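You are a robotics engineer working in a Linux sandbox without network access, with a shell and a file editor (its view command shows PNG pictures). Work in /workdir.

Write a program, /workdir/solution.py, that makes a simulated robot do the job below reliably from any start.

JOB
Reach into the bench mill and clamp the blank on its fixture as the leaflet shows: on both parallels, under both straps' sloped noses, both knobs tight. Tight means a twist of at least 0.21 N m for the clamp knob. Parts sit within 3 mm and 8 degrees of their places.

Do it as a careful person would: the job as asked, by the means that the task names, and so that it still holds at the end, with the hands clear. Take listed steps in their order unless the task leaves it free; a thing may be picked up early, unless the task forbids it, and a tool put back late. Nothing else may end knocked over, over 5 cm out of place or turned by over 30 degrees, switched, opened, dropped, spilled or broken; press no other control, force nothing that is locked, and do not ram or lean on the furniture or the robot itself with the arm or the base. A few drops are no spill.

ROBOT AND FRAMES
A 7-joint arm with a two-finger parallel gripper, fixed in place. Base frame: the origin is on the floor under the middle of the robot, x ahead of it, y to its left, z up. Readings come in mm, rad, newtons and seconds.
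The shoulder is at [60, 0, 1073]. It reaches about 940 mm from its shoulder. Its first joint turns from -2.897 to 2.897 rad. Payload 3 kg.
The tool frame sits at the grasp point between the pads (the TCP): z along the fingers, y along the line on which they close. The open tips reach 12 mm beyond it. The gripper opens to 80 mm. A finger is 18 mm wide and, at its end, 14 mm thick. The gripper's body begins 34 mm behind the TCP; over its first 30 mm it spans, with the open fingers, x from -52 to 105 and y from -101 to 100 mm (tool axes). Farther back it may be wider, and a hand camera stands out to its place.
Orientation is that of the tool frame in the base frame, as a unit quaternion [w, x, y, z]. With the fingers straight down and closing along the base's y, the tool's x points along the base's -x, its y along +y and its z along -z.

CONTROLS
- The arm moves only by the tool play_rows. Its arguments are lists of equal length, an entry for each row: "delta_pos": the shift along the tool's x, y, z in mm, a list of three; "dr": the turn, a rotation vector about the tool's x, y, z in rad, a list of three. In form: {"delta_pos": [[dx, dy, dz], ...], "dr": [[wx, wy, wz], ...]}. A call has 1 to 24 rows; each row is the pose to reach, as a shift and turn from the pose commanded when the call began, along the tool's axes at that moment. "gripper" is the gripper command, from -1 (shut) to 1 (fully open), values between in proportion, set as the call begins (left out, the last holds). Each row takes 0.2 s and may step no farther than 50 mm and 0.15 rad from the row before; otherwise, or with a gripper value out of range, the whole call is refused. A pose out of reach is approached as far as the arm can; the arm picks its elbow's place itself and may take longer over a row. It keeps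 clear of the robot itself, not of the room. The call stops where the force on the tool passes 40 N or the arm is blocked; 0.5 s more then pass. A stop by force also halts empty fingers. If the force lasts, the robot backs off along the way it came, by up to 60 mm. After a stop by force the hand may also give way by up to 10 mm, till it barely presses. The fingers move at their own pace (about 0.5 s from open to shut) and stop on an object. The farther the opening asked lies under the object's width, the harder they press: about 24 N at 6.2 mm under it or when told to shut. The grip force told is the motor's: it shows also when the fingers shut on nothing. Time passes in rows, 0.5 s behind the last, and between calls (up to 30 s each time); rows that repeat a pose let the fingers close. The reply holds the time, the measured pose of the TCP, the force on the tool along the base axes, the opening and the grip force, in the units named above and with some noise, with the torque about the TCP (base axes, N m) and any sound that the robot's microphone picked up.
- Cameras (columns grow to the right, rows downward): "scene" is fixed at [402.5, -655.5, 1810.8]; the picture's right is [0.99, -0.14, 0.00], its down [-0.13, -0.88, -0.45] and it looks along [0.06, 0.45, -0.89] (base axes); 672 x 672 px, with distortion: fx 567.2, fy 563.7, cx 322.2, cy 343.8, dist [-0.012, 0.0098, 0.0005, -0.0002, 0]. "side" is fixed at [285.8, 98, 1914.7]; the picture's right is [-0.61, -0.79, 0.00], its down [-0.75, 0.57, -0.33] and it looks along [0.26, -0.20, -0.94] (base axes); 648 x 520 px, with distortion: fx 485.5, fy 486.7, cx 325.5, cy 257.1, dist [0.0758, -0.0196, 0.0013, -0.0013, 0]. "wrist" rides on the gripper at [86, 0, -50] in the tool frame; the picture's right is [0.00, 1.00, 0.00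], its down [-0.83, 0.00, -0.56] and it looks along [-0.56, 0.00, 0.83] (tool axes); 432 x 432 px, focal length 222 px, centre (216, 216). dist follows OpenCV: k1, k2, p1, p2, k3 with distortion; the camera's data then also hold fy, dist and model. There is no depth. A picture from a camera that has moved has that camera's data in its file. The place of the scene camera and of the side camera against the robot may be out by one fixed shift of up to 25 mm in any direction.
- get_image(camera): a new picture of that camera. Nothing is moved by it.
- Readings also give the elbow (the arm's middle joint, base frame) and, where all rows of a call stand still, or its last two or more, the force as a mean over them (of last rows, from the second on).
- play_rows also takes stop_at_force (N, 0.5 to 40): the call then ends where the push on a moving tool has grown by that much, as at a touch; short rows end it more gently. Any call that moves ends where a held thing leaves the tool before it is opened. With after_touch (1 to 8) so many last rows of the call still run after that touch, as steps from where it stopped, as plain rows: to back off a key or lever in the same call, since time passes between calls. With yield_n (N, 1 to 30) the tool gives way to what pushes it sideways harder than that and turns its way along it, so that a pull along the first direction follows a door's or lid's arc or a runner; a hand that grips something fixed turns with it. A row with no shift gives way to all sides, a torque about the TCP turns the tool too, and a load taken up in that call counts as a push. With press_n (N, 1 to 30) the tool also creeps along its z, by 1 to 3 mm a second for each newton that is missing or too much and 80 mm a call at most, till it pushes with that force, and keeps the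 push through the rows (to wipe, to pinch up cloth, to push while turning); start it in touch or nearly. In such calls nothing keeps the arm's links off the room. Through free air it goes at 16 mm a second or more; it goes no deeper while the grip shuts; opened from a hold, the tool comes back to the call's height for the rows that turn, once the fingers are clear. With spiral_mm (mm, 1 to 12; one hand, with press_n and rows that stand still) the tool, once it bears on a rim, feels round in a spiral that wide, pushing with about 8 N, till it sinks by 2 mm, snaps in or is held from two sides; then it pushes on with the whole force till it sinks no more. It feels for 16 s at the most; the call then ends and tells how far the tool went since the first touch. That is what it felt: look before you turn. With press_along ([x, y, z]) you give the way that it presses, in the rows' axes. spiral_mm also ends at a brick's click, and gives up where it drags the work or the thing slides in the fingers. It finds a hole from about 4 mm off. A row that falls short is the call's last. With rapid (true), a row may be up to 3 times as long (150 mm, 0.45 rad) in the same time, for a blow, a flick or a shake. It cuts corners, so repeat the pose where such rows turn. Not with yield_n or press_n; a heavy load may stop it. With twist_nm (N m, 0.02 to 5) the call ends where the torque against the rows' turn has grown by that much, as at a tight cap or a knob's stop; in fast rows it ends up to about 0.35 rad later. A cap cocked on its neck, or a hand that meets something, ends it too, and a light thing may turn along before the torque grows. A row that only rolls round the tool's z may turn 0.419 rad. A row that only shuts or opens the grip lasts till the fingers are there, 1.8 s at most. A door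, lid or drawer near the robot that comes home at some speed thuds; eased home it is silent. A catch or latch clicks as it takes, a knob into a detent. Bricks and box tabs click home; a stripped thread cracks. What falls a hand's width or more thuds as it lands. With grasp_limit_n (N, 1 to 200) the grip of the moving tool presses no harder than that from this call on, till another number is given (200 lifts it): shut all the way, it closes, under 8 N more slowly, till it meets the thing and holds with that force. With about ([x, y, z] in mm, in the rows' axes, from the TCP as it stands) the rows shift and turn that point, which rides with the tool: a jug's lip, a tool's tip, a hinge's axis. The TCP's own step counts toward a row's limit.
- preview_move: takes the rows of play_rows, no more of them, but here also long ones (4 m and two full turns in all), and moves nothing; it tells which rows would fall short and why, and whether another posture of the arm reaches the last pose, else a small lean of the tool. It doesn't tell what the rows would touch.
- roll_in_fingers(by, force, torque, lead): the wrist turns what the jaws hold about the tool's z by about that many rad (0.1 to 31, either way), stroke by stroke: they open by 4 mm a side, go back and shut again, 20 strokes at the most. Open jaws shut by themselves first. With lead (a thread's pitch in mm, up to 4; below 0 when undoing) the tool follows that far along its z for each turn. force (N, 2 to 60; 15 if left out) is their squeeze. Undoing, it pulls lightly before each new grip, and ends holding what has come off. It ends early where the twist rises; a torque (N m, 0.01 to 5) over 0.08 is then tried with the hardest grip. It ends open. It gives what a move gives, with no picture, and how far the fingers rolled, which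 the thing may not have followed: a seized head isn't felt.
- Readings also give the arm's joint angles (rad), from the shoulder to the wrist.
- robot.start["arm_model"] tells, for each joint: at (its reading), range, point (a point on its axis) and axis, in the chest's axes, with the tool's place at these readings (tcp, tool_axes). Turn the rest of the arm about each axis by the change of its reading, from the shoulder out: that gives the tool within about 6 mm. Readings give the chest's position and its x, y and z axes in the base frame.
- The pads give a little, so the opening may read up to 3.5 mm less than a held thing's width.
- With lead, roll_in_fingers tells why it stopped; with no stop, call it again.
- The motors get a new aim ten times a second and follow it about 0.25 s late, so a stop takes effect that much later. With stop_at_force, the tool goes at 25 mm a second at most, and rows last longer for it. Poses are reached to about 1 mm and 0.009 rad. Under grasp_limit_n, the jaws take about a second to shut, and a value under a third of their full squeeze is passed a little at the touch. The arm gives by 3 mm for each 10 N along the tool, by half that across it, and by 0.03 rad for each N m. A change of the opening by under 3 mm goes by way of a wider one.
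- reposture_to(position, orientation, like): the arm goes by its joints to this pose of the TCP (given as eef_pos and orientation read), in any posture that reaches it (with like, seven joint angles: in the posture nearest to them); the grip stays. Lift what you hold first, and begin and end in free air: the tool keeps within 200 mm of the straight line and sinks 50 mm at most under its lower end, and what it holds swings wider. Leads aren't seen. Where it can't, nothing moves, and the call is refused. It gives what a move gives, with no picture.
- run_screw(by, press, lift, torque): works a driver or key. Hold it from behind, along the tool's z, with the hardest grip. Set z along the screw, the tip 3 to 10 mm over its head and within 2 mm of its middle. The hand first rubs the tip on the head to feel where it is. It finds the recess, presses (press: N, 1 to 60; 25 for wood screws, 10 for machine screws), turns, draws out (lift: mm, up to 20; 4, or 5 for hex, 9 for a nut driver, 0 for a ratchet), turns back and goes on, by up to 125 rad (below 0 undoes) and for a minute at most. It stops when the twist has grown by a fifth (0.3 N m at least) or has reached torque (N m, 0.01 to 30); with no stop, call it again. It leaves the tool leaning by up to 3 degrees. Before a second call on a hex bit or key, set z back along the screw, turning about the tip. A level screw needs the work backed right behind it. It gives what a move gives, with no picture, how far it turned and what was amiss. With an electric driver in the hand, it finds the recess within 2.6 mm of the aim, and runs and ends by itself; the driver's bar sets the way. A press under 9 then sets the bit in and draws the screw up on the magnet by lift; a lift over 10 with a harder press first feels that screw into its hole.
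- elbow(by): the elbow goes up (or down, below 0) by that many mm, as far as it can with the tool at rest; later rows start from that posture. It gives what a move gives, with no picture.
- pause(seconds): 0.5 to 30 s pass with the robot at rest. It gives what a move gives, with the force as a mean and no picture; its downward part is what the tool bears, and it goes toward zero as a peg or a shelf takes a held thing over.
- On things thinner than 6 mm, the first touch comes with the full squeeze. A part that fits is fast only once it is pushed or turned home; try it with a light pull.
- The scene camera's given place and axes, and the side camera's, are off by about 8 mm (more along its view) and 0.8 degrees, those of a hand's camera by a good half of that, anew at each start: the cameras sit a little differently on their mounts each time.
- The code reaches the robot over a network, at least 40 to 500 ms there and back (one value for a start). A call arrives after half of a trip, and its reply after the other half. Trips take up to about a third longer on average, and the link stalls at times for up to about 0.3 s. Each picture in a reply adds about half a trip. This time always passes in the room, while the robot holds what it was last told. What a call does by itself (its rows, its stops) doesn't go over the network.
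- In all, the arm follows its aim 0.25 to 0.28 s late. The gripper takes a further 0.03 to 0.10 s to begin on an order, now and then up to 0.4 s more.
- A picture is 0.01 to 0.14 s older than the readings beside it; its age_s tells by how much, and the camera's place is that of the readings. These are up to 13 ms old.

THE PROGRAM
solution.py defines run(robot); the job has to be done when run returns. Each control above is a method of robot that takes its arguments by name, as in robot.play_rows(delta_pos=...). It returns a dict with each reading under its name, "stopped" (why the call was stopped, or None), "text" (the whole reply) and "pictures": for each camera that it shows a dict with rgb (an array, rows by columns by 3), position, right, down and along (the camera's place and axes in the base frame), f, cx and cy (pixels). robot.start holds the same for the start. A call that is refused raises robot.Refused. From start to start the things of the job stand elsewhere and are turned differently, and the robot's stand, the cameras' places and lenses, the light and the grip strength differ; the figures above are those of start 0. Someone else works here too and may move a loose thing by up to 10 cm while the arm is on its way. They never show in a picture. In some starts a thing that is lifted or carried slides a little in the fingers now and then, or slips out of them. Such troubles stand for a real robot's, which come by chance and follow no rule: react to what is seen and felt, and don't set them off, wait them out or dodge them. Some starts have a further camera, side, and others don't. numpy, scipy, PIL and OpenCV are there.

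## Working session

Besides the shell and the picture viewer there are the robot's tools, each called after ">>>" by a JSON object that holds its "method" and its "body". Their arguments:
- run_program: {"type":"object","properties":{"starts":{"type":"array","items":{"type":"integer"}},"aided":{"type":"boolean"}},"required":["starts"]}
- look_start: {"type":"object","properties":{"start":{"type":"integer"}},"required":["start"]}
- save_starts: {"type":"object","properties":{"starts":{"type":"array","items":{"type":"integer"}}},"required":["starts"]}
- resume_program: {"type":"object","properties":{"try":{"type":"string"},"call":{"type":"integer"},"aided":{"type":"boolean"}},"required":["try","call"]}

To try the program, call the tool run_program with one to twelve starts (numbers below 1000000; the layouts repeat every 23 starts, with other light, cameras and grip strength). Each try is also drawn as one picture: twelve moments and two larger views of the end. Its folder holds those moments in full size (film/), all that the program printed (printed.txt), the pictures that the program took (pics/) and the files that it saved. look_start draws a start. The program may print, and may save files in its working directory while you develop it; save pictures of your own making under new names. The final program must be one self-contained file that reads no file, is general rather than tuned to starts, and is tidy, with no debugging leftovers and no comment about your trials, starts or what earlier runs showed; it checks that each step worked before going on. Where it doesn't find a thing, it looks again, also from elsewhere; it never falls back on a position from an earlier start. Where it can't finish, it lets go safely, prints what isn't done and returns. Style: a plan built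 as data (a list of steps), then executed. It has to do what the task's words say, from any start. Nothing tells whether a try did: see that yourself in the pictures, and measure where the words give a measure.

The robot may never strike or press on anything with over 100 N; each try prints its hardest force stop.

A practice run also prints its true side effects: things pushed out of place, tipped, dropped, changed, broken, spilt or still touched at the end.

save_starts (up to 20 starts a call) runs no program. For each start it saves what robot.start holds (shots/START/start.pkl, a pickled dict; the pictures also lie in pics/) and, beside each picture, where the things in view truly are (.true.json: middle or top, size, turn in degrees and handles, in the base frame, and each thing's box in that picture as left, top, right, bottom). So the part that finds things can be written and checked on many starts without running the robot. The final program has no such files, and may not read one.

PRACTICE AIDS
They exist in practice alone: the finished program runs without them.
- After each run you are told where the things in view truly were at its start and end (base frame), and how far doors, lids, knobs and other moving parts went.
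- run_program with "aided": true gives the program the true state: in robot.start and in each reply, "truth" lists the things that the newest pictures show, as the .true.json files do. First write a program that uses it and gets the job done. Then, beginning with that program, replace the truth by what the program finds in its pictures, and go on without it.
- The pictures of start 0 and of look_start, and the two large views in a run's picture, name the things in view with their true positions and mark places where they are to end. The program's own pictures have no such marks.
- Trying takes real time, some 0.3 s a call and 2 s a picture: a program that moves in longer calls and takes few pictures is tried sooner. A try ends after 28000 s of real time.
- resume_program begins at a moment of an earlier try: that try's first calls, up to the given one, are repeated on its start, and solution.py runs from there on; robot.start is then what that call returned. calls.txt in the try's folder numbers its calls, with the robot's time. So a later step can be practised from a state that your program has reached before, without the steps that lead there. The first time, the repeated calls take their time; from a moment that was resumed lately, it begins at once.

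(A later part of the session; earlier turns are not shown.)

```bash
cd /workdir; cat src/d_parts.py
```

```text
# ------------------------------------------------------------------------------------------ the parts

def hull_edges(points):
    """A convex body's edge samples, once for each face, with its normal and its neighbour's appended."""
    hull, found = ConvexHull(points), []
    for triangle, own, neighbours in zip(hull.simplices, hull.equations[:, :3], hull.neighbors):
        for corner, other in enumerate(hull.equations[neighbours, :3]):
            if own @ other < 0.9999:
                start, end = points[np.delete(triangle, corner)]
                length = np.linalg.norm(end - start)
                count = int(7 + length / 10) if own @ other < 0.9 and length > 5 else max(int(length / 3), 1)
                edge = line_edge(start, end, unit(own @ other * own - other), count)
                found.append(np.hstack([edge, np.tile([*own, *other], (count, 1))]))
    return np.vstack(found)


class Kind:
    """A kind of part: x along it, z up as it is used, the origin in its middle.

    `pieces` are convex bodies, the main one first. `rests` are the turns in which it can lie, the
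    one in which it is used first. `twins` are the turns about z that change nothing. Let go with a
    lean of up to `settles`, it falls into the nearest rest.
    """

    def __init__(self, name, colour, pieces, rests, twins, settles, hole=0.0, bevel=0.0):
        self.name, self.colour, self.pieces, self.settles, self.bevel = name, colour, pieces, settles, bevel
        self.corners, self.solids = np.vstack(pieces), [solid(piece) for piece in pieces]
        self.half = abs(self.corners).max(0)
        self.twins = [pose(turn=angle * Z) for angle in np.arange(twins) * 2 * np.pi / twins]
        self.rests = [shifted(rest, -apply(rest, self.corners)[:, 2].min() * Z) for rest in (pose(turn=turn) for turn in rests)]
        self.edges = hull_edges(pieces[0])
        self.outer = len(self.edges)
        for up in (Z, -Z) if hole else ():
            self.edges = np.vstack([self.edges, np.hstack([circle_edge(up * self.half, hole, True, 16), np.tile([*up, 0, 0, 0], (16, 1))])])
        self.points = np.unique(np.vstack([self.corners, self.edges[:self.outer, :3]]).round(1), axis=0)

    def facing(self, eyes, outline=False):
        """For each eye (in the part's frame) which edge samples it sees, and where their bevels put them."""
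        points, normals, neighbours = self.edges[:, :3], self.edges[:, 9:12], self.edges[:, 12:]
        own, other = (eyes @ some.T - (points * some).sum(1) for some in (normals, neighbours))
        crease = ((normals * neighbours).sum(1) < 0.9) & (own > other) & (not outline)
        inset = np.where(other > 0, 0.5, own + other > 0)[..., None]
        return (own > 0) & ((other <= 0) | crease), points - self.bevel * (inset * normals + (1 - inset) * neighbours)

    def seen_edges(self, frame, eye, outline):
        """The edge samples that face the eye; if `outline`, only those around the telling colour."""
        seen, points = self.facing(apply(inverse(frame), eye), outline)
        if outline:
            seen = self.edges[:, 9:12] @ frame[2, :3] > 0.7 if self.colour == "steel" else seen & self.edges[:, 12:].any(1)
        return np.hstack([points, self.edges[:, 3:]])[seen]


PARALLEL = Kind("parallel", "steel", [lattice((-38, 38), (-6, 6), (-12, 12))], [0 * X, QUARTER * X], 2, 0.2, bevel=1.2)
BLANK = Kind("blank", "steel", [lattice((-40, 40), (-24, 24), (-11, 11))], [0 * X, QUARTER * X], 2, 1.05, bevel=0.6)
STRAP = Kind("strap", "blue", [extruded([(-30.5, -7), (30.5, -7), (30.5, -1), (15.6, 7), (-30.5, 7)], (-12, 12))],
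             [0 * X, QUARTER * X, -QUARTER * X, np.pi * X], 1, 0.5, hole=5.2, bevel=0.4)
KNOB = Kind("knob", "red", [turned([(15.7, -1.5), (15.9, 10.3), (15, 12.5)]), turned([(9.1, -12.5), (9.1, -1.5)], 12)],
            [0 * X, 1.065 * Y, QUARTER * Y, np.pi * Y], 24, 0.3)
KINDS = [PARALLEL, BLANK, STRAP, KNOB]


@dataclass(eq=False)
class Part:
    """A part and its pose in the mill's frame."""
    kind: Kind
    frame: np.ndarray
    score: float = 0.0
    range: float = np.inf

    @property
    def centre(self):
        return self.frame[:3, 3]

    @property
    def upright(self):
        return self.frame[2, 2] > 0.95

    @property
    def in_mill(self):
        return self.centre[0] > -150 and abs(self.centre[1]) < 205

    def solid(self):
        return solid(apply(self.frame, self.kind.corners))


def contrast(picture, at, across, along, reach):
    """The change of colour across each sample, whichever way it goes."""
    return np.linalg.norm([profiles(picture.rgb[..., channel], at, across, along, reach) for channel in range(3)], axis=0)


def match_part(picture, kind, frame, reach, outline):
    """Model points, the pixels where the picture shows them, their normals, and the share found."""
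    edges = kind.seen_edges(frame, picture.eye(), outline)
    at, across, along = edge_pixels(picture, frame, edges)
    usable = picture.holds(at) & ~picture.behind_fingers(apply(frame, edges[:, :3]))
    if outline:
        offset, clear = steepest(profiles(picture.likeness[kind.colour], at, across, along, reach), 0.15)
    else:
        offset, clear = steepest(contrast(picture, at, across, along, reach), 7.0)
    keep = usable & clear
    share = (keep & (abs(offset) < 0.75)).sum() / max(usable.sum(), 0.5 * len(edges), 1)
    return edges[keep, :3], (at + offset[:, None] * across)[keep], across[keep], share


ON_A_LEVEL = np.array([8, 8, 0.01, 1e-4, 1e-4, 0.2])
ANY_WAY = np.array([2, 2, 2, 0.05, 0.05, 0.05])
COARSE_STAGES = [(5, True), (3, True)]
FINE_STAGES = [(2, False), (1.5, False)]


def fit_part(pictures, kind, frame, pivot, freedom, stages):
    """Fit a part's pose to its edges. `freedom` is how far it may shift along and turn about the pivot's axes.

    Gives the pose and the share of the edges that were found.
    """
    local, values = inverse(pivot) @ frame, np.zeros(6)

    def moved(trial):
        return pivot @ pose(trial[:3], trial[3:]) @ local

    def misses(trial):
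        return np.concatenate([((picture.project(apply(moved(trial), points)) - pixels) * across).sum(1)
                               for picture, (points, pixels, across, _) in zip(pictures, found)])

    for reach, outline in stages:
        found = [match_part(picture, kind, moved(values), reach, outline) for picture in pictures]
        values = robust_fit(misses, values, 0, freedom, 0.25 * reach, 3)
    return moved(values), np.mean([match_part(picture, kind, moved(values), 1.5, False)[3] for picture in pictures])


def edge_support(picture, kind, frames, blur=0.8, gate=1):
    """For each pose, how well (0 to 1) the part's edges lie on edges of the picture."""
    found, tensor = [], picture.edge_tensor(blur) * np.atleast_3d(gate)
    for some in np.array_split(frames, len(frames) // 500 + 1):
        seen, points = kind.facing(apply_each(inverse(some), picture.eye()[None])[:, 0])
        which, index = np.nonzero(seen)
        points = np.einsum("nij,nj->ni", some[which, :3, :3], points[seen]) + some[which, :3, 3]
        at = picture.project(points)
        x, y = unit(picture.project(points + np.einsum("nij,nj->ni", some[which, :3, :3], kind.edges[index, 3:6])) - at).T
        column, row = (at + 0.5).clip(0, picture.size - 1).astype(int).T
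        xx, xy, yy = tensor[row, column].T
        strength = np.sqrt(((xx - yy) * (y * y - x * x) - 4 * xy * x * y).clip(0))
        found.append(np.bincount(which, strength / (strength + 0.03) * picture.holds(at), len(some)) / seen.sum(1).clip(1))
    return np.concatenate(found)


IN_FINGERS = np.array([0.1, 0.05, 0.3, 1e-3, 0.01, 1e-3])
SLIDES = lattice((-0.7, 0, 0.7), np.arange(-14, 2, 0.7), np.arange(-20, 21) * 0.02)
SHIFTS = lattice(np.arange(-30, 30, 0.7), np.arange(-9, 1, 1.5), np.arange(-6, 7) * 0.04)


def fit_held(picture, kind, held):
    """A held part's pose in the tool's frame, and the share of its edges found.

    Between the pads it may have sunk and turned about them, or have been taken at another place.
    """
    pivot, across = picture.tool.copy(), picture.tool[:3, 1]
    pivot[:3, 0] = unit(np.cross(across, Z))
    pivot[:3, 2] = np.cross(pivot[:3, 0], across)
    best = held, 0.2
    for changes in (SLIDES, SHIFTS):
        shift, rise, turn = changes.T
        frames = pivot @ pose(np.c_[shift, 0 * shift, rise], np.outer(turn, Y)) @ inverse(pivot) @ picture.tool @ held
        scores = edge_support(picture, kind, frames) - 0.01 * np.minimum(abs(shift), 5) - 0.006 * abs(rise) - 0.25 * abs(turn)
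        frame, share = fit_part([picture], kind, frames[scores.argmax()], pivot, IN_FINGERS, FINE_STAGES)
        if share > best[1] + 0.1:
            best = inverse(picture.tool) @ frame, share
        if share > 0.5:
            break
    return best


def filled(pixels, shape):
    """The mask of the pixels' convex hull."""
    polygon = cv2.convexHull(np.round(16 * np.clip(pixels, -2000, 2000)).astype(np.int32))
    return cv2.fillConvexPoly(np.zeros(shape, np.uint8), polygon, 1, cv2.LINE_8, 4)


def stencil(picture, kind, frame, origin=(0, 0), shape=None):
    """1 where the picture should show the part's telling colour, -1 on the knob's hub in front of it."""
    main, *others = (apply(frame, piece) for piece in kind.pieces)
    shape = shape or picture.grey.shape
    mask = filled(picture.project(main[main[:, 2] > frame[2, 3]] if kind.colour == "steel" else main) - origin, shape)
    mask = mask.astype(np.float32)
    for piece in others:
        if (piece.mean(0) - main.mean(0)) @ (picture.eye() - main.mean(0)) > 0:
            mask *= 1 - 2.0 * filled(picture.project(piece) - origin, shape)
    return mask


def best_cover(picture, evidence, blob, kind, rest, level):
    """How much of the evidence near a blob a part lying on the level can cover, and at which pose."""
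    rows, columns = np.nonzero(blob)
    height, middle = level + rest[2, 3], np.array([columns.mean(), rows.mean()])
    centre = picture.on_level(middle, height)
    scale = picture.focal[0] / max((centre - picture.eye()) @ picture.camera()[:3, 2], 50)
    radius = int(1.3 * scale * np.linalg.norm(kind.half)) + 2
    window = np.pad(evidence, radius)[rows.min():rows.max() + 2 * radius + 1, columns.min():columns.max() + 2 * radius + 1]
    span = np.pi if kind is not KNOB else 2 * np.pi if abs(rest[2, 2]) < 0.9 else 0.1
    covers = []
    for yaw in np.arange(0, span, np.pi / 30):
        frame = pose(centre - rest[2, 3] * Z, yaw * Z) @ rest
        mask = stencil(picture, kind, frame, middle - radius, (2 * radius + 1,) * 2)
        _, cover, _, place = cv2.minMaxLoc(cv2.matchTemplate(window, mask, cv2.TM_CCORR))
        found = picture.on_level(np.add(place, (columns.min(), rows.min())), height)
        covers.append((cover, shifted(frame, found - centre)))
    return max(covers, key=lambda entry: entry[0])


def explain_blob(picture, evidence, blob, kinds, level):
    """A score of up to 1, and the kind and pose that explain a blob best."""
    guesses = [(*best_cover(picture, evidence, blob, kind, rest, level), kind) for kind in kinds for rest in kind.rests]
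    most, results = max(guess[0] for guess in guesses), []
    for cover, rough, kind in guesses:
        for flip in ((0, np.pi) if kind is STRAP else (0,)) if cover >= 0.6 * most else ():
            start = pose(rough[:3, 3], flip * Z) @ shifted(rough, -rough[:3, 3])
            frame, share = fit_part([picture], kind, start, pose(start[:3, 3]), ON_A_LEVEL, COARSE_STAGES + FINE_STAGES)
            mask = stencil(picture, kind, frame)
            rim = cv2.dilate(abs(mask), np.ones((9, 9))) > cv2.dilate(abs(mask), np.ones((3, 3)))
            fill = (evidence * mask).sum() / max(abs(mask).sum(), 1) - evidence[rim].clip(0).sum() / max(rim.sum(), 1)
            results.append(((share + fill) / 2 - 0.05 * (frame[2, 2] < 0.95), kind, frame))
    return max(results, key=lambda result: result[0], default=(0, None, None))


def colour_evidence(picture, mill, colour, solids, region, height):
    """For each pixel from -1 to 1 whether it has the colour; 0 where that tells nothing."""
    pixels = lattice(*(range(0, size, 2) for size in picture.size[::-1]))[:, ::-1]
    spots = picture.on_level(pixels, mill[2, 3] + height + (0 if colour == "steel" else 12))
    local, eye = apply(inverse(mill), spots), apply(inverse(mill), picture.eye())
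    known = (distance(local, [region]) < 45) & ~hidden(eye, local, solids) & ~picture.behind_fingers(spots)
    if colour == "steel":
        known &= distance(local, [BENCH_TOP]) < 1
    known = cv2.resize(known.reshape(picture.size[::-1] // 2).astype(np.uint8), picture.size)
    return (2 * picture.likeness[colour] - 1).astype(np.float32) * cv2.erode(known, np.ones((3, 3)))


def find_parts(picture, mill, solids, region, kinds=KINDS, height=BENCH):
    """The parts that the picture shows lying at a height within a region, where no solid hides them."""
    found = []
    for colour in sorted({kind.colour for kind in kinds}):
        evidence = colour_evidence(picture, mill, colour, solids, region, height)
        alike = [kind for kind in KINDS if kind.colour == colour]
        for _ in range(7):
            patches = cv2.morphologyEx((evidence > 0).astype(np.uint8), cv2.MORPH_OPEN, np.ones((3, 3)))
            _, labels, stats, _ = cv2.connectedComponentsWithStats(patches)
            areas = np.r_[0, stats[1:, cv2.CC_STAT_AREA]]
            if areas.max() < 40:
                break
            blob = labels == areas.argmax()
            score, kind, frame = explain_blob(picture, evidence, blob, alike, mill[2, 3] + height)
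            if score > 0.5:
                found.append(Part(kind, inverse(mill) @ frame, score))
                blob = cv2.dilate(filled(picture.project(apply(frame, kind.corners)), blob.shape), np.ones((3, 3))) > 0
            evidence[blob] = 0
    return [part for part in found if distance(part.centre, [region]) <= 0]
```

```bash
cd /workdir; cat src/e_arm.py src/e_fallen.py
```

```text
# -------------------------------------------------------------------------------------------- the arm

STRETCHED_ELBOW = 0.6
JOINT_ROOM = 0.06
TURN_PACE = 0.125


class Chain:
    """The arm's kinematics, for many postures at once."""

    def __init__(self, start):
        model, chest = start["arm_model"], np.array(start["chest position"], float)
        self.at, self.limits = np.array(model["at"]), np.array(model["range"])
        self.points, self.axes = np.array(model["point"]) + chest, unit(np.array(model["axis"]))
        self.tool = pose(model["tcp"] + chest, Rotation.from_matrix(np.transpose(model["tool_axes"])).as_rotvec())

    def forward(self, postures):
        """The tool's poses, and a point on and the direction of each joint's axis."""
        frame, points, axes = np.tile(np.eye(4), (len(postures), 1, 1)), [], []
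        for point, axis, angle in zip(self.points, self.axes, (postures - self.at).T):
            points.append(frame[:, :3, :3] @ point + frame[:, :3, 3])
            axes.append(frame[:, :3, :3] @ axis)
            frame[:, :3, :3] = frame[:, :3, :3] @ Rotation.from_rotvec(angle[:, None] * axis).as_matrix()
            frame[:, :3, 3] = points[-1] - frame[:, :3, :3] @ point
        return frame @ self.tool, np.stack(points, 1), np.stack(axes, 1)

    def misses(self, postures, goals):
        """How far the tool is from each goal, and how fast each joint changes that."""
        tool, points, axes = self.forward(postures)
        turn = Rotation.from_matrix(goals[:, :3, :3] @ tool[:, :3, :3].transpose(0, 2, 1)).as_rotvec()
        rates = np.concatenate([np.cross(axes, tool[:, None, :3, 3] - points) / 300, axes], 2)
        return np.hstack([(goals - tool)[:, :3, 3] / 300, turn]), rates

    def bearing(self, positions):
        return np.arctan2(*(positions[..., :2] - self.points[0, :2]).T[::-1])

    def solve(self, goals):
        """Postures with the elbow up for these poses, and the room (rad) to the nearest joint limit."""
        goals = np.array(goals).reshape(-1, 4, 4)
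        heading = np.arctan2(-goals[:, 0, 1], goals[:, 1, 1])
        middle, free = self.limits[6].mean(), [0, 1, 3, 4, 5, 6]
        postures = np.tile([0, 0.4, 0, 1.7, 0, 1.0, 0], (len(goals), 1))
        postures[:, 0] = self.bearing(goals[:, :3, 3])
        postures[:, 6] = (postures[:, 0] - heading - middle + np.pi) % (2 * np.pi) - np.pi + middle
        for _ in range(18):
            error, rates = self.misses(postures, goals)
            if abs(error).max() < 1e-4:
                break
            rates = rates[:, free]
            step = np.linalg.solve(rates @ rates.transpose(0, 2, 1) + 1e-3 * np.eye(6), rates @ error[..., None])
            postures[:, free] += np.clip(step[..., 0], -0.3, 0.3)
            postures[:, 3] = np.maximum(postures[:, 3], STRETCHED_ELBOW)
        room = np.minimum(postures - self.limits[:, 0], self.limits[:, 1] - postures).min(1)
        return postures, np.where(abs(error).max(1) < 1e-3, room, -1.0)

    def track(self, posture, path):
        """The postures of an arm that follows a path of the tool with the least motion of its joints."""
        found = []
        for goal in path:
            (error,), (rates,) = self.misses(posture[None], goal[None])
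            step = np.linalg.pinv(rates.T) @ error
            free = (posture + step > self.limits[:, 0]) & (posture + step < self.limits[:, 1])
            posture = posture + np.linalg.pinv(rates.T * free, 0.01) @ error
            found.append(posture)
        return np.array(found)


HAND_BODY = np.vstack([box_points((-21, 21), (-101, 101), (-36, -36), 7),
                       box_points((-23, 23), (-102, 102), (-46, -58), 16),
                       box_points((-31, 31), (-103, 103), (-70, -105), 25),
                       box_points((-30, 30), (-100, 100), (-125, -165), 40),
                       box_points((-52, -32), (-26, 26), (-46, -104), 13),
                       apply(CAMERA_IN_TOOL, box_points((-14, 14), (-12, 12), (-24, -6), 7)),
                       np.linspace((35, 0, -85), (78, 0, -58), 6)])
FINGER = np.vstack([box_points((-9, 9), (0, 14), (-8, 12), 5), box_points((-10, 10), (7, 26), (-36, -20), 8)])
BENCH_TOP = box((-220, 450), (-760, 760), (BENCH - 30, BENCH))
MILL_BODY = [box((-150, 400), (-210, 210), (BENCH, -50)),
             box((-150, -134), (-210, 210), (BENCH, -20)),
             box((180, 400), (-200, 200), (-60, 372)),
             solid(extruded([(185, 372), (240, 810), (400, 810), (400, 372)], (-213, 213))),
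             *both_sides(extruded([(-135, -60), (-135, -20), (190, 372), (400, 372), (400, -60)], (194, 210))),
             *both_sides(extruded([(103, 240), (123, 240), (195, 565), (220, 565)], (175, 195)))]
FIXTURE_BODY = [box((-80, 80), (-150, 150), (-60, -16)),
                box((-55, 55), (-115, 115), (-20, 0)),
                *both_sides(lattice((-4, 4), (STUD_Y - 4, STUD_Y + 4), (0, STUD_TOP))),
                *both_sides(lattice((-17, 17), (78, 95), (0, 47))),
                *both_sides(lattice((-4, 4), (41, 49), (0, 28))),
                *both_sides(lattice((25, 33), (24, 32), (0, 28))),
                *both_sides(lattice((-33, -25), (24, 32), (0, 28)))]
BACK_OF_BENCH = solid(lattice((330, 600), [-210], (BENCH, 100)).tolist() + lattice((240, 600), [-760], (BENCH, 100)).tolist())
ROOM_FOR_LEAFLET = solid(apply(mill_pose([185, 230, BENCH, 0.45]), LEAFLET_BODY * (1, 1.3, 1)))


def hand_points(opening):
    finger = FINGER + opening / 2 * Y
    return np.vstack([HAND_BODY, finger, finger * (1, -1, 1)])


def gaps(frames, points, solids, enough=10.0):
    """How far points that ride with a frame stay from the solids (up to `enough`), for each of its poses."""
    frames = np.reshape(frames, (-1, 4, 4))
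    found = np.full(len(frames), float(enough))
    bounds = apply_each(frames, lattice(*zip(points.min(0), points.max(0))))
    for planes in solids:
        near = np.flatnonzero((bounds @ planes[:, :3].T + planes[:, 3]).min(1).max(1) < found)
        for some in np.array_split(near, len(near) // 8 + 1) if len(near) else ():
            local = planes @ frames[some]
            found[some] = np.minimum(found[some], (local[..., :3] @ points.T + local[..., 3:]).max(1).min(1))
    return found


def arm_gaps(chain, mill, postures, solids):
    """How far the wrist and forearm stay from the solids (mill's frame), for each posture."""
    tool, points, axes = chain.forward(postures)
    elbow, wrist, side = points[:, 3], points[:, 5], axes[:, 5]
    balls = [(tool[:, :3, 3] - back * tool[:, :3, 2], 48) for back in (135, 170, 205, 245)]
    balls += [(wrist + share * (elbow - wrist), 58) for share in (0, 0.5, 0.7, 0.9)]
    balls += [(wrist + share * (elbow - wrist) + out * side, 52) for share, out in ((0, 80), (0.15, 75), (0.33, 55))]
    return np.min([distance(apply(inverse(mill), centre), solids) - radius for centre, radius in balls], 0)


class Arm:
    """Moves the robot to poses in the base frame and keeps its latest readings."""

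    def __init__(self, robot):
        self.robot, self.chain = robot, Chain(robot.start)
        self.mount, self.aim, self.held_width = np.zeros(6), np.eye(4), 0.0
        self.note(robot.start)
        self.aim = self.tool

    def note(self, reply):
        w, *vector = reply["orientation"]
        self.tool = pose(reply["eef_pos"], Rotation.from_quat([*vector, w]).as_rotvec())
        self.reply, self.opening, self.joints = reply, reply["width"], np.array(reply["joint angles"])
        gap, angle = apart(self.aim, self.tool)
        if "lies on the row's line" in (reply["stopped"] or "") and angle < 0.02:
            self.aim = shifted(self.aim, self.tool[:3, 3] - self.aim[:3, 3])
        elif reply["stopped"] or gap > 4 or angle > 0.025:
            self.aim = self.tool
        if self.held_width and (self.opening < self.held_width - 5 or "left the tool" in (reply["stopped"] or "")):
            raise Lost
        return reply

    def as_picture(self, camera, data):
        if camera != "wrist":
            return Picture(data)
        return Picture(data, self.tool[:3, 3], self.mount, self.opening)

    def look(self, camera="wrist"):
        return self.as_picture(camera, self.robot.get_image(camera=camera)["pictures"][camera])

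    def rows(self, poses, **options):
        steps = [inverse(self.aim) @ goal for goal in poses]
        self.aim = poses[-1]
        return self.note(self.robot.play_rows(delta_pos=[step[:3, 3].tolist() for step in steps],
                                              dr=[turn_of(step).tolist() for step in steps], **options))

    def follow(self, path, **options):
        """Pass through these poses, one a row, and come to rest. Tells whether nothing stopped the move."""
        path = np.array([*path, path[-1]])
        return not any(self.rows(rows, **options)["stopped"] for rows in np.array_split(path, (len(path) + 23) // 24))

    def line(self, goal, pace=25.0, **options):
        """Move straight to goal by `pace` mm a row."""
        step = inverse(self.aim) @ goal
        count = int(np.max(np.divide(apart(self.aim, goal), (pace, TURN_PACE)))) + 1
        return self.follow(self.aim @ shares_of(step, np.arange(1, count + 1) / count), **options)

    def swing(self, first, second, pace=40.0):
        """Take the way that the tool takes as the joints go evenly from one posture to another."""
        rough = self.chain.forward(np.linspace(first, second, 21))[0]
        count = int(20 * np.max(np.divide([apart(*pair) for pair in zip(rough, rough[1:])], (pace, TURN_PACE)))) + 1
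        path = self.chain.forward(np.linspace(first, second, count + 1))[0]
        return self.follow((path @ shares_of(inverse(path[0]) @ self.aim, np.linspace(1, 0, count + 1)))[1:])

    def settle(self, posture):
        """Bring the elbow back to where a posture has it; the tool stays."""
        if abs(self.joints - posture).max() > 0.12:
            *vector, w = Rotation.from_matrix(self.aim[:3, :3]).as_quat().tolist()
            with contextlib.suppress(self.robot.Refused):
                self.note(self.robot.reposture_to(position=self.aim[:3, 3].tolist(), orientation=[w, *vector], like=posture.tolist()))

    def feel(self, goal, pace, force=4.0):
        """Move slowly toward goal, up to a touch. Tells whether something was touched."""
        return not self.line(goal, pace, stop_at_force=force)

    def press(self, path, force, **options):
        """Follow these poses while pressing downward."""
        reply = self.rows(path, press_n=force, press_along=(-Z @ self.aim[:3, :3]).tolist(), **options)
        self.aim = self.tool
        return reply

    def grip(self, opening, **options):
        self.held_width = 0.0
        self.rows([self.aim] * 3, gripper=float(np.clip(opening / 40 - 1, -1, 1)), **options)


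# ------------------------------------------------------------------------- parts that lie any way at all

def changes(picture, before, level):
    """For each pixel from 0 to 1 whether it differs from an earlier picture taken from the same place."""
    pixels = lattice((60, 370), (60, 260)).astype(np.float32)
    warp = cv2.getPerspectiveTransform(before.project(picture.on_level(pixels, level)).astype(np.float32), pixels)
    now, then = (np.log(cv2.GaussianBlur(rgb, (0, 0), 0.8) + 20) for rgb in
                 (picture.rgb, cv2.warpPerspective(before.rgb, warp, picture.size, borderMode=cv2.BORDER_REPLICATE)))
    then += np.median((now - then)[::4, ::4], axis=(0, 1))
    beyond = np.maximum(now - cv2.dilate(then, np.ones((3, 3))), cv2.erode(then, np.ones((3, 3))) - now)
    return np.clip((beyond.max(2) - 0.03) / 0.1, 0, 1)


def agreement(clues, mill, spots, solids):
    """How far the pictures agree (-1 to 1) that a thing fills each spot. A clue is a picture and its evidence."""
    total, count = np.zeros((2, len(spots)))
    for picture, evidence in clues:
        pixels = picture.project(apply(mill, spots))
        seen = np.flatnonzero(picture.holds(pixels))
        seen = seen[~hidden(apply(inverse(mill), picture.eye()), spots[seen], solids)]
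        seen = seen[~picture.behind_fingers(apply(mill, spots[seen]))]
        value = sample(evidence, pixels[seen])
        total[seen] += value
        count[seen] += abs(value)
    return np.where(distance(spots, solids) > -1, total / (count + 1), -1)


def evolve(frames, score, spreads, count, random):
    """Improve poses by jolting the best of them at random, by one spread (mm) after the other."""
    for spread in spreads:
        best = frames[np.argsort(-score(frames))[:count // 12]]
        jolts = random.normal(size=(2, count, 3)) * random.uniform(0, spread, (2, count, 1))
        frames = np.concatenate([best, best[random.integers(len(best), size=count)] @ pose(jolts[0], jolts[1] / (10, 25, 25))])
    return frames[np.argsort(-score(frames))]


def look_alikes(kind, frame):
    """The pose, and the poses in which the part has much the same outline."""
    turns = {STRAP: np.pi * np.eye(3), KNOB: [np.pi * X]}.get(kind, [])
    return frame @ pose(turn=[0 * X, *turns])


def sharpen(pictures, kind, frames, spreads, count, gates=None):
    """The pose near these at which the part's edges fit the pictures best, and the share of them found."""
    random = np.random.default_rng(0)
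    for spread in spreads:
        def score(poses):
            return sum(edge_support(picture, kind, poses, max(0.8, spread / 2), gate) for picture, gate in zip(pictures, gates or [1] * len(pictures)))

        frames = evolve(frames, score, [spread], count, random)
    return fit_part(pictures, kind, frames[0], frames[0], ANY_WAY, FINE_STAGES)


def find_fallen(clues, mill, kind, region, solids):
    """The part in any pose within a region (its two far corners), if the clues show it there."""
    axes = [np.arange(low, high, 7.0) for low, high in zip(*region)]
    spots = lattice(*axes)
    filling = agreement(clues, mill, spots, solids).clip(0) ** 2
    filling = gaussian_filter(filling.reshape([len(axis) for axis in axes]), 1.3, mode="constant").ravel()
    if filling.max() < 0.02:
        return None
    corner = spots[filling.argmax()] - 75
    spots = corner + 3 * lattice(*[range(51)] * 3)
    filling = agreement(clues, mill, spots, solids)
    inner = lattice(*(np.linspace(-half, half, int(half / 5) + 2) * (1 - 2 / half) for half in kind.half))
    inner = inner[distance(inner, kind.solids[:1]) < 0]
    shell = kind.points[::2] + 6 * unit(kind.points[::2] / kind.half ** 2)

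    def score(frames):
        inside, outside = (filling.reshape(51, 51, 51)[tuple(((apply_each(frames, points) - corner) / 3 + 0.5).astype(int).clip(0, 50).T)]
                           for points in (inner, shell))
        return inside.mean(0) - 0.4 * outside.clip(0).mean(0)

    random = np.random.default_rng(0)
    weights = filling.clip(0) ** 3
    frames = pose(random.choice(spots, 20000, p=weights / weights.sum()), Rotation.random(20000, random).as_rotvec())
    frames = evolve(frames, score, (6, 4), 9000, random)[:1500]
    points = apply(frames[0], inner)
    clues = sorted(clues, key=lambda clue: -agreement([clue], mill, points, solids).mean() / np.linalg.norm(apply(mill, points[0]) - clue[0].eye()) ** 0.5)[:5]
    pictures, gates = [picture for picture, _ in clues], [cv2.dilate((evidence >= 0).astype(np.float32), np.ones((5, 5))) for _, evidence in clues]
    frame, share = sharpen(pictures, kind, mill @ frames, (5, 4, 3, 2, 1), 1200, gates)
    return Part(kind, inverse(mill) @ frame, share), pictures
```

```bash
cd /workdir; cat src/f_plan.py
```

```text
# ------------------------------------------------------------------------------------- choosing moves

PAD = lattice(np.linspace(-7.5, 7.5, 6), [0], np.linspace(-6.5, 10.5, 7))
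SHUT_TIPS = lattice((-9, 9), (-14, 14), [12])
HOVER = 70.0
HAND_MARGIN, ARM_MARGIN = 2.0, 8.0
LETTING_GO = 3.0
SEATS = {PARALLEL: [pose((x, 0, 5), QUARTER * Z) for x in (POCKET_X, -POCKET_X)],
         BLANK: [pose((0, 0, 28), QUARTER * Z)],
         STRAP: [pose((0, side * STUD_Y, 46), -side * QUARTER * Z) for side in (1, -1)],
         KNOB: [pose((0, side * STUD_Y, 65)) for side in (1, -1)]}
OPEN_BENCH = lattice(range(-160, 81, 40), [side * y for y in range(280, 501, 40) for side in (1, -1)], [BENCH])


@dataclass
class Grasps:
    """Ways to hold a part or press on it: the tool's poses in the part's frame, and what goes with each."""
    holds: np.ndarray
    widths: np.ndarray
    openings: np.ndarray
    pads: np.ndarray
    costs: np.ndarray

    def __len__(self):
        return len(self.costs)

    def __getitem__(self, which):
        return Grasps(*(column[which] for column in vars(self).values()))

    def by_cost(self):
        return self[np.argsort(self.costs, kind="stable")[:np.isfinite(self.costs).sum()]]


@dataclass
class Move:
    """The next thing to do with a part: "seat" it, or "carry" or "drag" it to a handier place."""
    way: str
    part: Part
    grasp: Grasps
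    goal: np.ndarray
    cost: float

    @property
    def away(self):
        return way_out(self.part)


def length_heading(kind, frames):
    """The heading of a part's length; for a knob on its side, of its axis."""
    level = abs(frames[..., 2:3, 2]) > 0.9 if kind is KNOB else abs(frames[..., 2:3, 0]) < 0.7
    lengthwise = np.where(level, frames[..., :2, 0], frames[..., :2, 2])
    return np.arctan2(lengthwise[..., 1], lengthwise[..., 0])


def heading_of(tools):
    """The hand's heading, counted so that the last joint's stop lies where the count wraps."""
    return (np.arctan2(-tools[..., 0, 1], tools[..., 1, 1]) + 2.3) % (2 * np.pi)


def grasps_on(part, pitches=np.arange(-9, 7) * 0.125, offsets=(0, 3, 6, 10, 16, 24, 31), rises=(-9, -6, -3, 0, 3, 5)):
    """The ways to close the pads on two sides of a part, the plainest first."""
    kind, axes = part.kind, part.frame[:3, :3].T
    across = np.vstack([axes, -axes])
    if kind is KNOB:
        level = unit(np.cross(axes[2], Z + 0.01 * X))
        across = Rotation.from_rotvec(np.outer(np.arange(24) * np.pi / 12, axes[2])).apply(level)
        offsets = [offset for offset in offsets if offset < (7 if part.upright else 11)]
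    if kind is STRAP and part.upright:
        across = across[[1, 4]]
    across = across[abs(across[:, 2]) < 0.6]
    ahead = unit(np.cross(across, Z))
    sides = pose(np.tile(part.centre, (len(across), 1)))
    sides[:, :3, :3] = np.stack([ahead, across, np.cross(ahead, across)], 2)
    spans = apply_each(inverse(sides) @ part.frame, kind.corners)
    side, pitch, offset, rise = lattice(range(len(sides)), pitches, np.union1d(offsets, np.negative(offsets)), rises).T
    side = side.astype(int)
    holds = inverse(part.frame) @ sides[side] @ hand_pose(np.c_[offset, 0 * rise, spans[side, :, 2].max(1) + rise], 0, pitch)
    widths = np.ptp(spans[..., 1], axis=1).round()[side]
    sunk = (widths / 2 - 1.5)[:, None, None] * holds[:, None, :3, 1]
    pads = np.min([(distance(apply_each(holds, PAD) + way * sunk, kind.solids[:1]) < 0).mean(1) for way in (1, -1)], 0)
    costs = 10 * abs(pitch) + 10 * abs(across[side, 2]) + 0.25 * abs(offset) + 12 * (0.7 - pads).clip(0) + 5.0 * (widths > 55)
    usable = np.flatnonzero((widths < 77) & (pads > 0.18))
    usable = usable[gaps(holds[usable], HAND_BODY, kind.solids[:1], 3) > 2]
    both = np.r_[usable, usable[widths[usable] < 70]]
    narrow = np.arange(len(both)) >= len(usable)
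    openings = np.minimum(widths[both] + np.where(narrow, 5, 14), 80)
    return Grasps(holds[both], widths[both], openings, pads[both], costs[both] + 2.0 * narrow).by_cost()


def setting_down(kind, grasps):
    """For each grasp the best way to put the part on a level: a cost, the quarter turns that it will
    still lack to be upright, and its pose over the origin, along x, as it is let go."""
    pitch, roll = np.vstack([lattice(np.arange(-18, 13) * 0.0625, [0]), lattice([0], (-0.55, 0.55))]).T
    tools = hand_pose((0, 0, 0), 0, pitch, roll)[:, None]
    frames = tools @ inverse(grasps.holds)
    upward = frames[..., 2, :3]
    tilt = np.arccos(np.clip(abs(upward[..., 2]) if kind.colour == "steel" else upward[..., 2], -1, 1))
    lacking = np.where(tilt < kind.settles, 0, np.round(tilt / QUARTER))
    lean = np.maximum(abs(tilt - lacking * QUARTER), 0 if kind is KNOB else abs(upward[..., 0]))
    lowest = (upward @ kind.corners.T).min(-1)
    drop = (lowest + frames[..., 2, 3] - (tools[..., 2, :3] @ hand_points(0).T).min(-1) + 2).clip(0)
    costs = 100 * lacking + 20 * lean + 2 * drop + (3 * abs(pitch) + 30 * abs(roll))[:, None]
    costs[(lean > kind.settles) | (drop > 8)] = np.inf
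    best = costs.argmin(0), np.arange(len(grasps))
    frames = frames[best]
    frames[:, :3, 3] = np.outer((drop - lowest)[best], Z)
    return costs[best], lacking[best], about(Z, -length_heading(kind, frames)) @ frames


def next_grasps(kind, rest):
    """A few grasps that take a part on from a way of lying: to its seat, or else toward upright."""
    part = Part(kind, shifted(rest, -apply(rest, kind.corners)[:, 2].min() * Z))
    if part.upright:
        grasps = grasps_on(part, [0] if kind is KNOB else [0, 0.25, -0.25], [0], [0])
        return grasps[(grasps.widths < 55) & (grasps.openings > grasps.widths + 9)][::4 if kind is KNOB else 1]
    grasps = grasps_on(part)
    grasps = grasps[((part.frame[2] @ grasps.holds)[:, 3:] + (part.frame[2, :3] @ grasps.holds[:, :3, :3]) @ hand_points(0).T).min(1) > 2]
    grasps = replace(grasps, costs=grasps.costs + setting_down(kind, grasps)[0]).by_cost()[:6]
    return replace(grasps, costs=grasps.costs - grasps.costs[:1])


def presses_on(part):
    """The ways to set the shut fingertips on a lying part's top, the plainest first."""
    length, corners = length_heading(part.kind, part.frame), apply(part.frame, part.kind.corners) - part.centre
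    spots = apply(about(Z, length), lattice((0, 12, -12, 24, -24, 32, -32), (0, 16, -16), [corners[:, 2].max()]))
    around = (part.centre + spots - 0.5 * Z)[:, None] + 5 * direction(length + np.arange(4) * QUARTER)
    spots = spots[(distance(apply(inverse(part.frame), around), part.kind.solids[:1]).max(1) < 0) | ~spots[:, :2].any(1)]
    heading, pitch, roll = lattice(np.arange(24) * np.pi / 12, np.arange(-6, 5) * 0.19, (0, 0.2, -0.2, 0.4, -0.4)).T
    tools = hand_pose((0, 0, 0), heading, pitch, roll)
    tips = apply_each(tools, SHUT_TIPS)
    bearing = np.exp(tips[..., 2:].min(1, keepdims=True) - tips[..., 2:])
    touch = (tips * bearing).sum(1) / bearing.sum(1)
    holds = np.concatenate([inverse(part.frame) @ pose(part.centre + spot - touch) @ tools for spot in spots])
    costs = 6 * abs(pitch) + 20 * abs(roll) + 4.0 * (pitch * roll != 0)
    costs = np.add.outer(0.15 * np.linalg.norm(spots[:, :2], axis=1), costs * (3 if part.kind is KNOB else 1)).ravel()
    return Grasps(holds, *np.zeros((3, len(costs))), costs).by_cost()


def backed_off(tools, length=HOVER):
    """The tool's poses drawn back, halfway between straight up and against the fingers' direction."""
    return pose(length * unit(Z - tools[..., :3, 2])) @ tools


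def raised(tools, length=HOVER):
    return pose(length * Z) @ tools


def way_out(part):
    """How the hand comes to a part and leaves with it: among the fixture's pins, straight up."""
    return raised if (abs(part.centre[:2]) < (50, 100)).all() else backed_off


class Planner:
    """Finds moves, in the mill's frame, that the arm can make without touching anything."""

    def __init__(self, chain, mill):
        self.chain, self.mill = chain, mill
        self.leaflet = ROOM_FOR_LEAFLET

    @property
    def furniture(self):
        return MILL_BODY + FIXTURE_BODY + [BACK_OF_BENCH, self.leaflet]

    def arm_room(self, tools):
        """The gap between the arm and the furniture; below 0 also where a pose is out of reach."""
        if not len(tools):
            return np.empty(0)
        postures, room = self.chain.solve(self.mill @ tools)
        return np.where(room > JOINT_ROOM, arm_gaps(self.chain, self.mill, postures, self.furniture + [BENCH_TOP]), -99)

    def tightness(self, tools, openings, others, away=backed_off, slack=0.0):
        """A cost for coming to and leaving each pose with little room; infinite where it can't be done."""
        hand, arm = np.full((2, len(tools)), 60.0)
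        openings = np.broadcast_to(openings, len(tools))
        for length in (0, HOVER, 25):
            for opening in np.unique(openings):
                some = (openings == opening) & (hand >= HAND_MARGIN) & (arm >= ARM_MARGIN)
                poses, points = away(tools[some], length), hand_points(opening)
                above_bench = (poses[:, 2, :3] @ points.T).min(1) + poses[:, 2, 3] - BENCH
                room = np.minimum(gaps(poses, points, self.furniture + others, 6) + slack, 3 * (above_bench + slack) - 3.5)
                hand[some] = np.minimum(hand[some], room)
            some = (hand >= HAND_MARGIN) & (arm >= ARM_MARGIN) & (length != 25)
            arm[some] = np.minimum(arm[some], self.arm_room(away(tools[some], length)) + 2 * slack)
        return np.where((hand >= HAND_MARGIN) & (arm >= ARM_MARGIN), (6 - hand).clip(0) + 0.2 * (25 - arm).clip(0), np.inf)

    def possible(self, grasps, part, others, enough):
        """The best of the grasps that can be taken on the part where it lies, with their tightness."""
        costs = np.full(len(grasps), np.inf)
        for start in range(0, len(grasps), 200):
            some = grasps[start:start + 200]
            costs[start:start + 200] = some.costs + self.tightness(part.frame @ some.holds, some.openings, others, way_out(part))
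            if (costs < some.costs[-1] + 4).sum() >= enough:
                break
        return replace(grasps, costs=costs).by_cost()[:enough]

    def costs_at(self, frames, grasps, others, away=backed_off):
        """A table of what each grasp costs with the part at each pose."""
        tools = (frames[:, None] @ grasps.holds).reshape(-1, 4, 4)
        costs = self.tightness(tools, np.tile(grasps.openings, len(frames)), others, away)
        return costs.reshape(len(frames), len(grasps)) + grasps.costs

    def seating(self, part, grasps, seats, others):
        """For each grasp the cost of seating the part with it, and the part's pose in the handiest seat."""
        frames = np.array([seat @ twin for seat in seats for twin in part.kind.twins])
        turns = heading_of(frames[:, None] @ grasps.holds) - heading_of(part.frame @ grasps.holds)
        letting_go = replace(grasps, openings=np.minimum(grasps.widths + 2 * LETTING_GO, 80))
        costs = self.costs_at(frames, letting_go, others, raised) + abs(turns)
        costs += np.repeat(3.0 * np.arange(len(seats)), len(part.kind.twins))[:, None]
        return costs.min(0), frames[costs.argmin(0)]

    def seat_moves(self, part, seats, others):
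        """Take the part where it lies and put it in one of the seats."""
        if not part.upright:
            return []
        grasps = grasps_on(part, [0], [0]) if part.kind is KNOB else grasps_on(part, np.arange(-6, 7) * 0.125, (0, 5, 10, 16))
        grasps = self.possible(grasps[grasps.pads > 0.3], part, others, 4 if part.kind is KNOB else 40)
        costs, goals = self.seating(part, grasps, seats, others)
        return [Move("seat", part, grasps[index], goals[index], costs[index])
                for index in np.argsort(costs)[:3] if np.isfinite(costs[index])]

    def free(self, kind, frames, others, margin):
        """Whether the part would lie on the bench with this margin all round, at each pose."""
        on_bench = distance(apply_each(frames, kind.corners) * (1, 1, 0) + (BENCH - 15) * Z, [BENCH_TOP]).max(1) < -min(margin, 12)
        return on_bench & (gaps(frames, kind.points, self.furniture + others, margin + 1) >= margin)

    def carry_moves(self, part, others):
        """Take the part any way it can be taken, and set it down more upright or in a handier place."""
        kind, grasps = part.kind, grasps_on(part)
        grasps = replace(grasps, costs=grasps.costs + setting_down(kind, grasps)[0]).by_cost()
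        grasps = self.possible(grasps, part, others, 12)
        if not len(grasps):
            return []
        _, lacking, poses = setting_down(kind, grasps)
        rest = kind.rests[0] if lacking[0] == 0 else kind.rests[-1] if lacking[0] == 2 else kind.rests[1]
        if kind is STRAP and lacking[0] == 1 and poses[0, 2, 1] < 0:
            rest = kind.rests[2]
        following = next_grasps(kind, rest)
        spots = OPEN_BENCH[np.argsort(np.linalg.norm(OPEN_BENCH - part.centre, axis=1))]
        for some in np.array_split(spots, 6):
            places = (pose(some)[:, None] @ about(Z, np.arange(12) * np.pi / 6)).reshape(-1, 4, 4)
            places = places[self.free(kind, places @ rest, others, 25)]
            costs = 0.02 * np.linalg.norm(places[:, :3, 3] - part.centre, axis=1) + 0.03 * (-100 - places[:, 0, 3]).clip(0)
            costs += 2 * self.costs_at(places @ rest, following, others).min(1, initial=np.inf)
            best = np.argsort(costs)[:min(np.isfinite(costs).sum(), 40)]
            putting = replace(grasps, holds=poses @ grasps.holds)
            table = self.costs_at(places[best], putting, others) + costs[best, None]
            table += abs(heading_of(places[best, None] @ putting.holds) - heading_of(part.frame @ grasps.holds))
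            if np.isfinite(table).any():
                return [Move("carry", part, grasps[index], places[best[table[:, index].argmin()]] @ poses[index], table[:, index].min())
                        for index in np.argsort(table.min(0))[:3] if np.isfinite(table[:, index]).any()]
        return []

    def drag_moves(self, part, others):
        """Slide the part over the bench, under the fingertips, to where it can be taken or toward there."""
        presses = self.possible(presses_on(part), part, others, 30)
        ways, lengths = direction(length_heading(part.kind, part.frame) + np.arange(24) * np.pi / 12), np.arange(1, 15) * 20.0
        if part.kind is KNOB or abs(part.centre[1]) < 260:
            ways = np.vstack([ways, Y, -Y])
        lie, start_gap = direction(length_heading(part.kind, part.frame)), gaps(part.frame, part.kind.points, self.furniture + others, 8)[0]
        tipping = np.linalg.norm(np.cross(ways, lie), axis=1) ** 2 * (10 if part.kind is PARALLEL and part.upright else 0)
        trial = next_grasps(part.kind, part.frame)
        costs, moves = np.tile(presses.costs, (len(ways), 1)) + tipping[:, None], []
        for length in lengths:
            goals = pose(length * ways) @ part.frame
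            going = np.isfinite(costs).any(1) & self.free(part.kind, goals, others, min(start_gap - 1, 7))
            going &= self.free(part.kind, pose(-10 * ways) @ goals, others, min(start_gap - 1, 7))
            costs[~going] = np.inf
            if not going.any() or (moves and min(move.cost for move in moves) < 40 + 0.06 * length + presses.costs[0]):
                break
            costs[going] = np.maximum(costs[going], self.costs_at(goals[going], presses, others) + tipping[going, None])
            going = np.flatnonzero(np.isfinite(costs).any(1))
            after = self.costs_at(goals[going], trial, others).min(1, initial=np.inf)
            remote = np.linalg.norm(abs(goals[going, :2, 3] + 110 * X[:2]) - (0, 350), axis=1)
            after += 0.15 * (-130 - goals[going, 0, 3]).clip(0)
            for way, rest in zip(going, np.minimum(after, 30 + 0.3 * remote)):
                moves.append(Move("drag", part, presses[costs[way].argmin()], goals[way], 40 + 0.06 * length + costs[way].min() + rest))
        return sorted(moves, key=lambda move: move.cost)[:6]

    def moves(self, wanted, seats, parts):
        """The moves that bring one of the wanted parts nearer to a seat, the most promising first."""
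        def others(part):
            return [other.solid() for other in parts if other is not part]

        for find in (lambda part: self.seat_moves(part, seats, others(part)),
                     lambda part: self.carry_moves(part, others(part)),
                     lambda part: self.drag_moves(part, others(part))):
            yield from sorted((move for part in wanted for move in find(part)), key=lambda move: move.cost)
```

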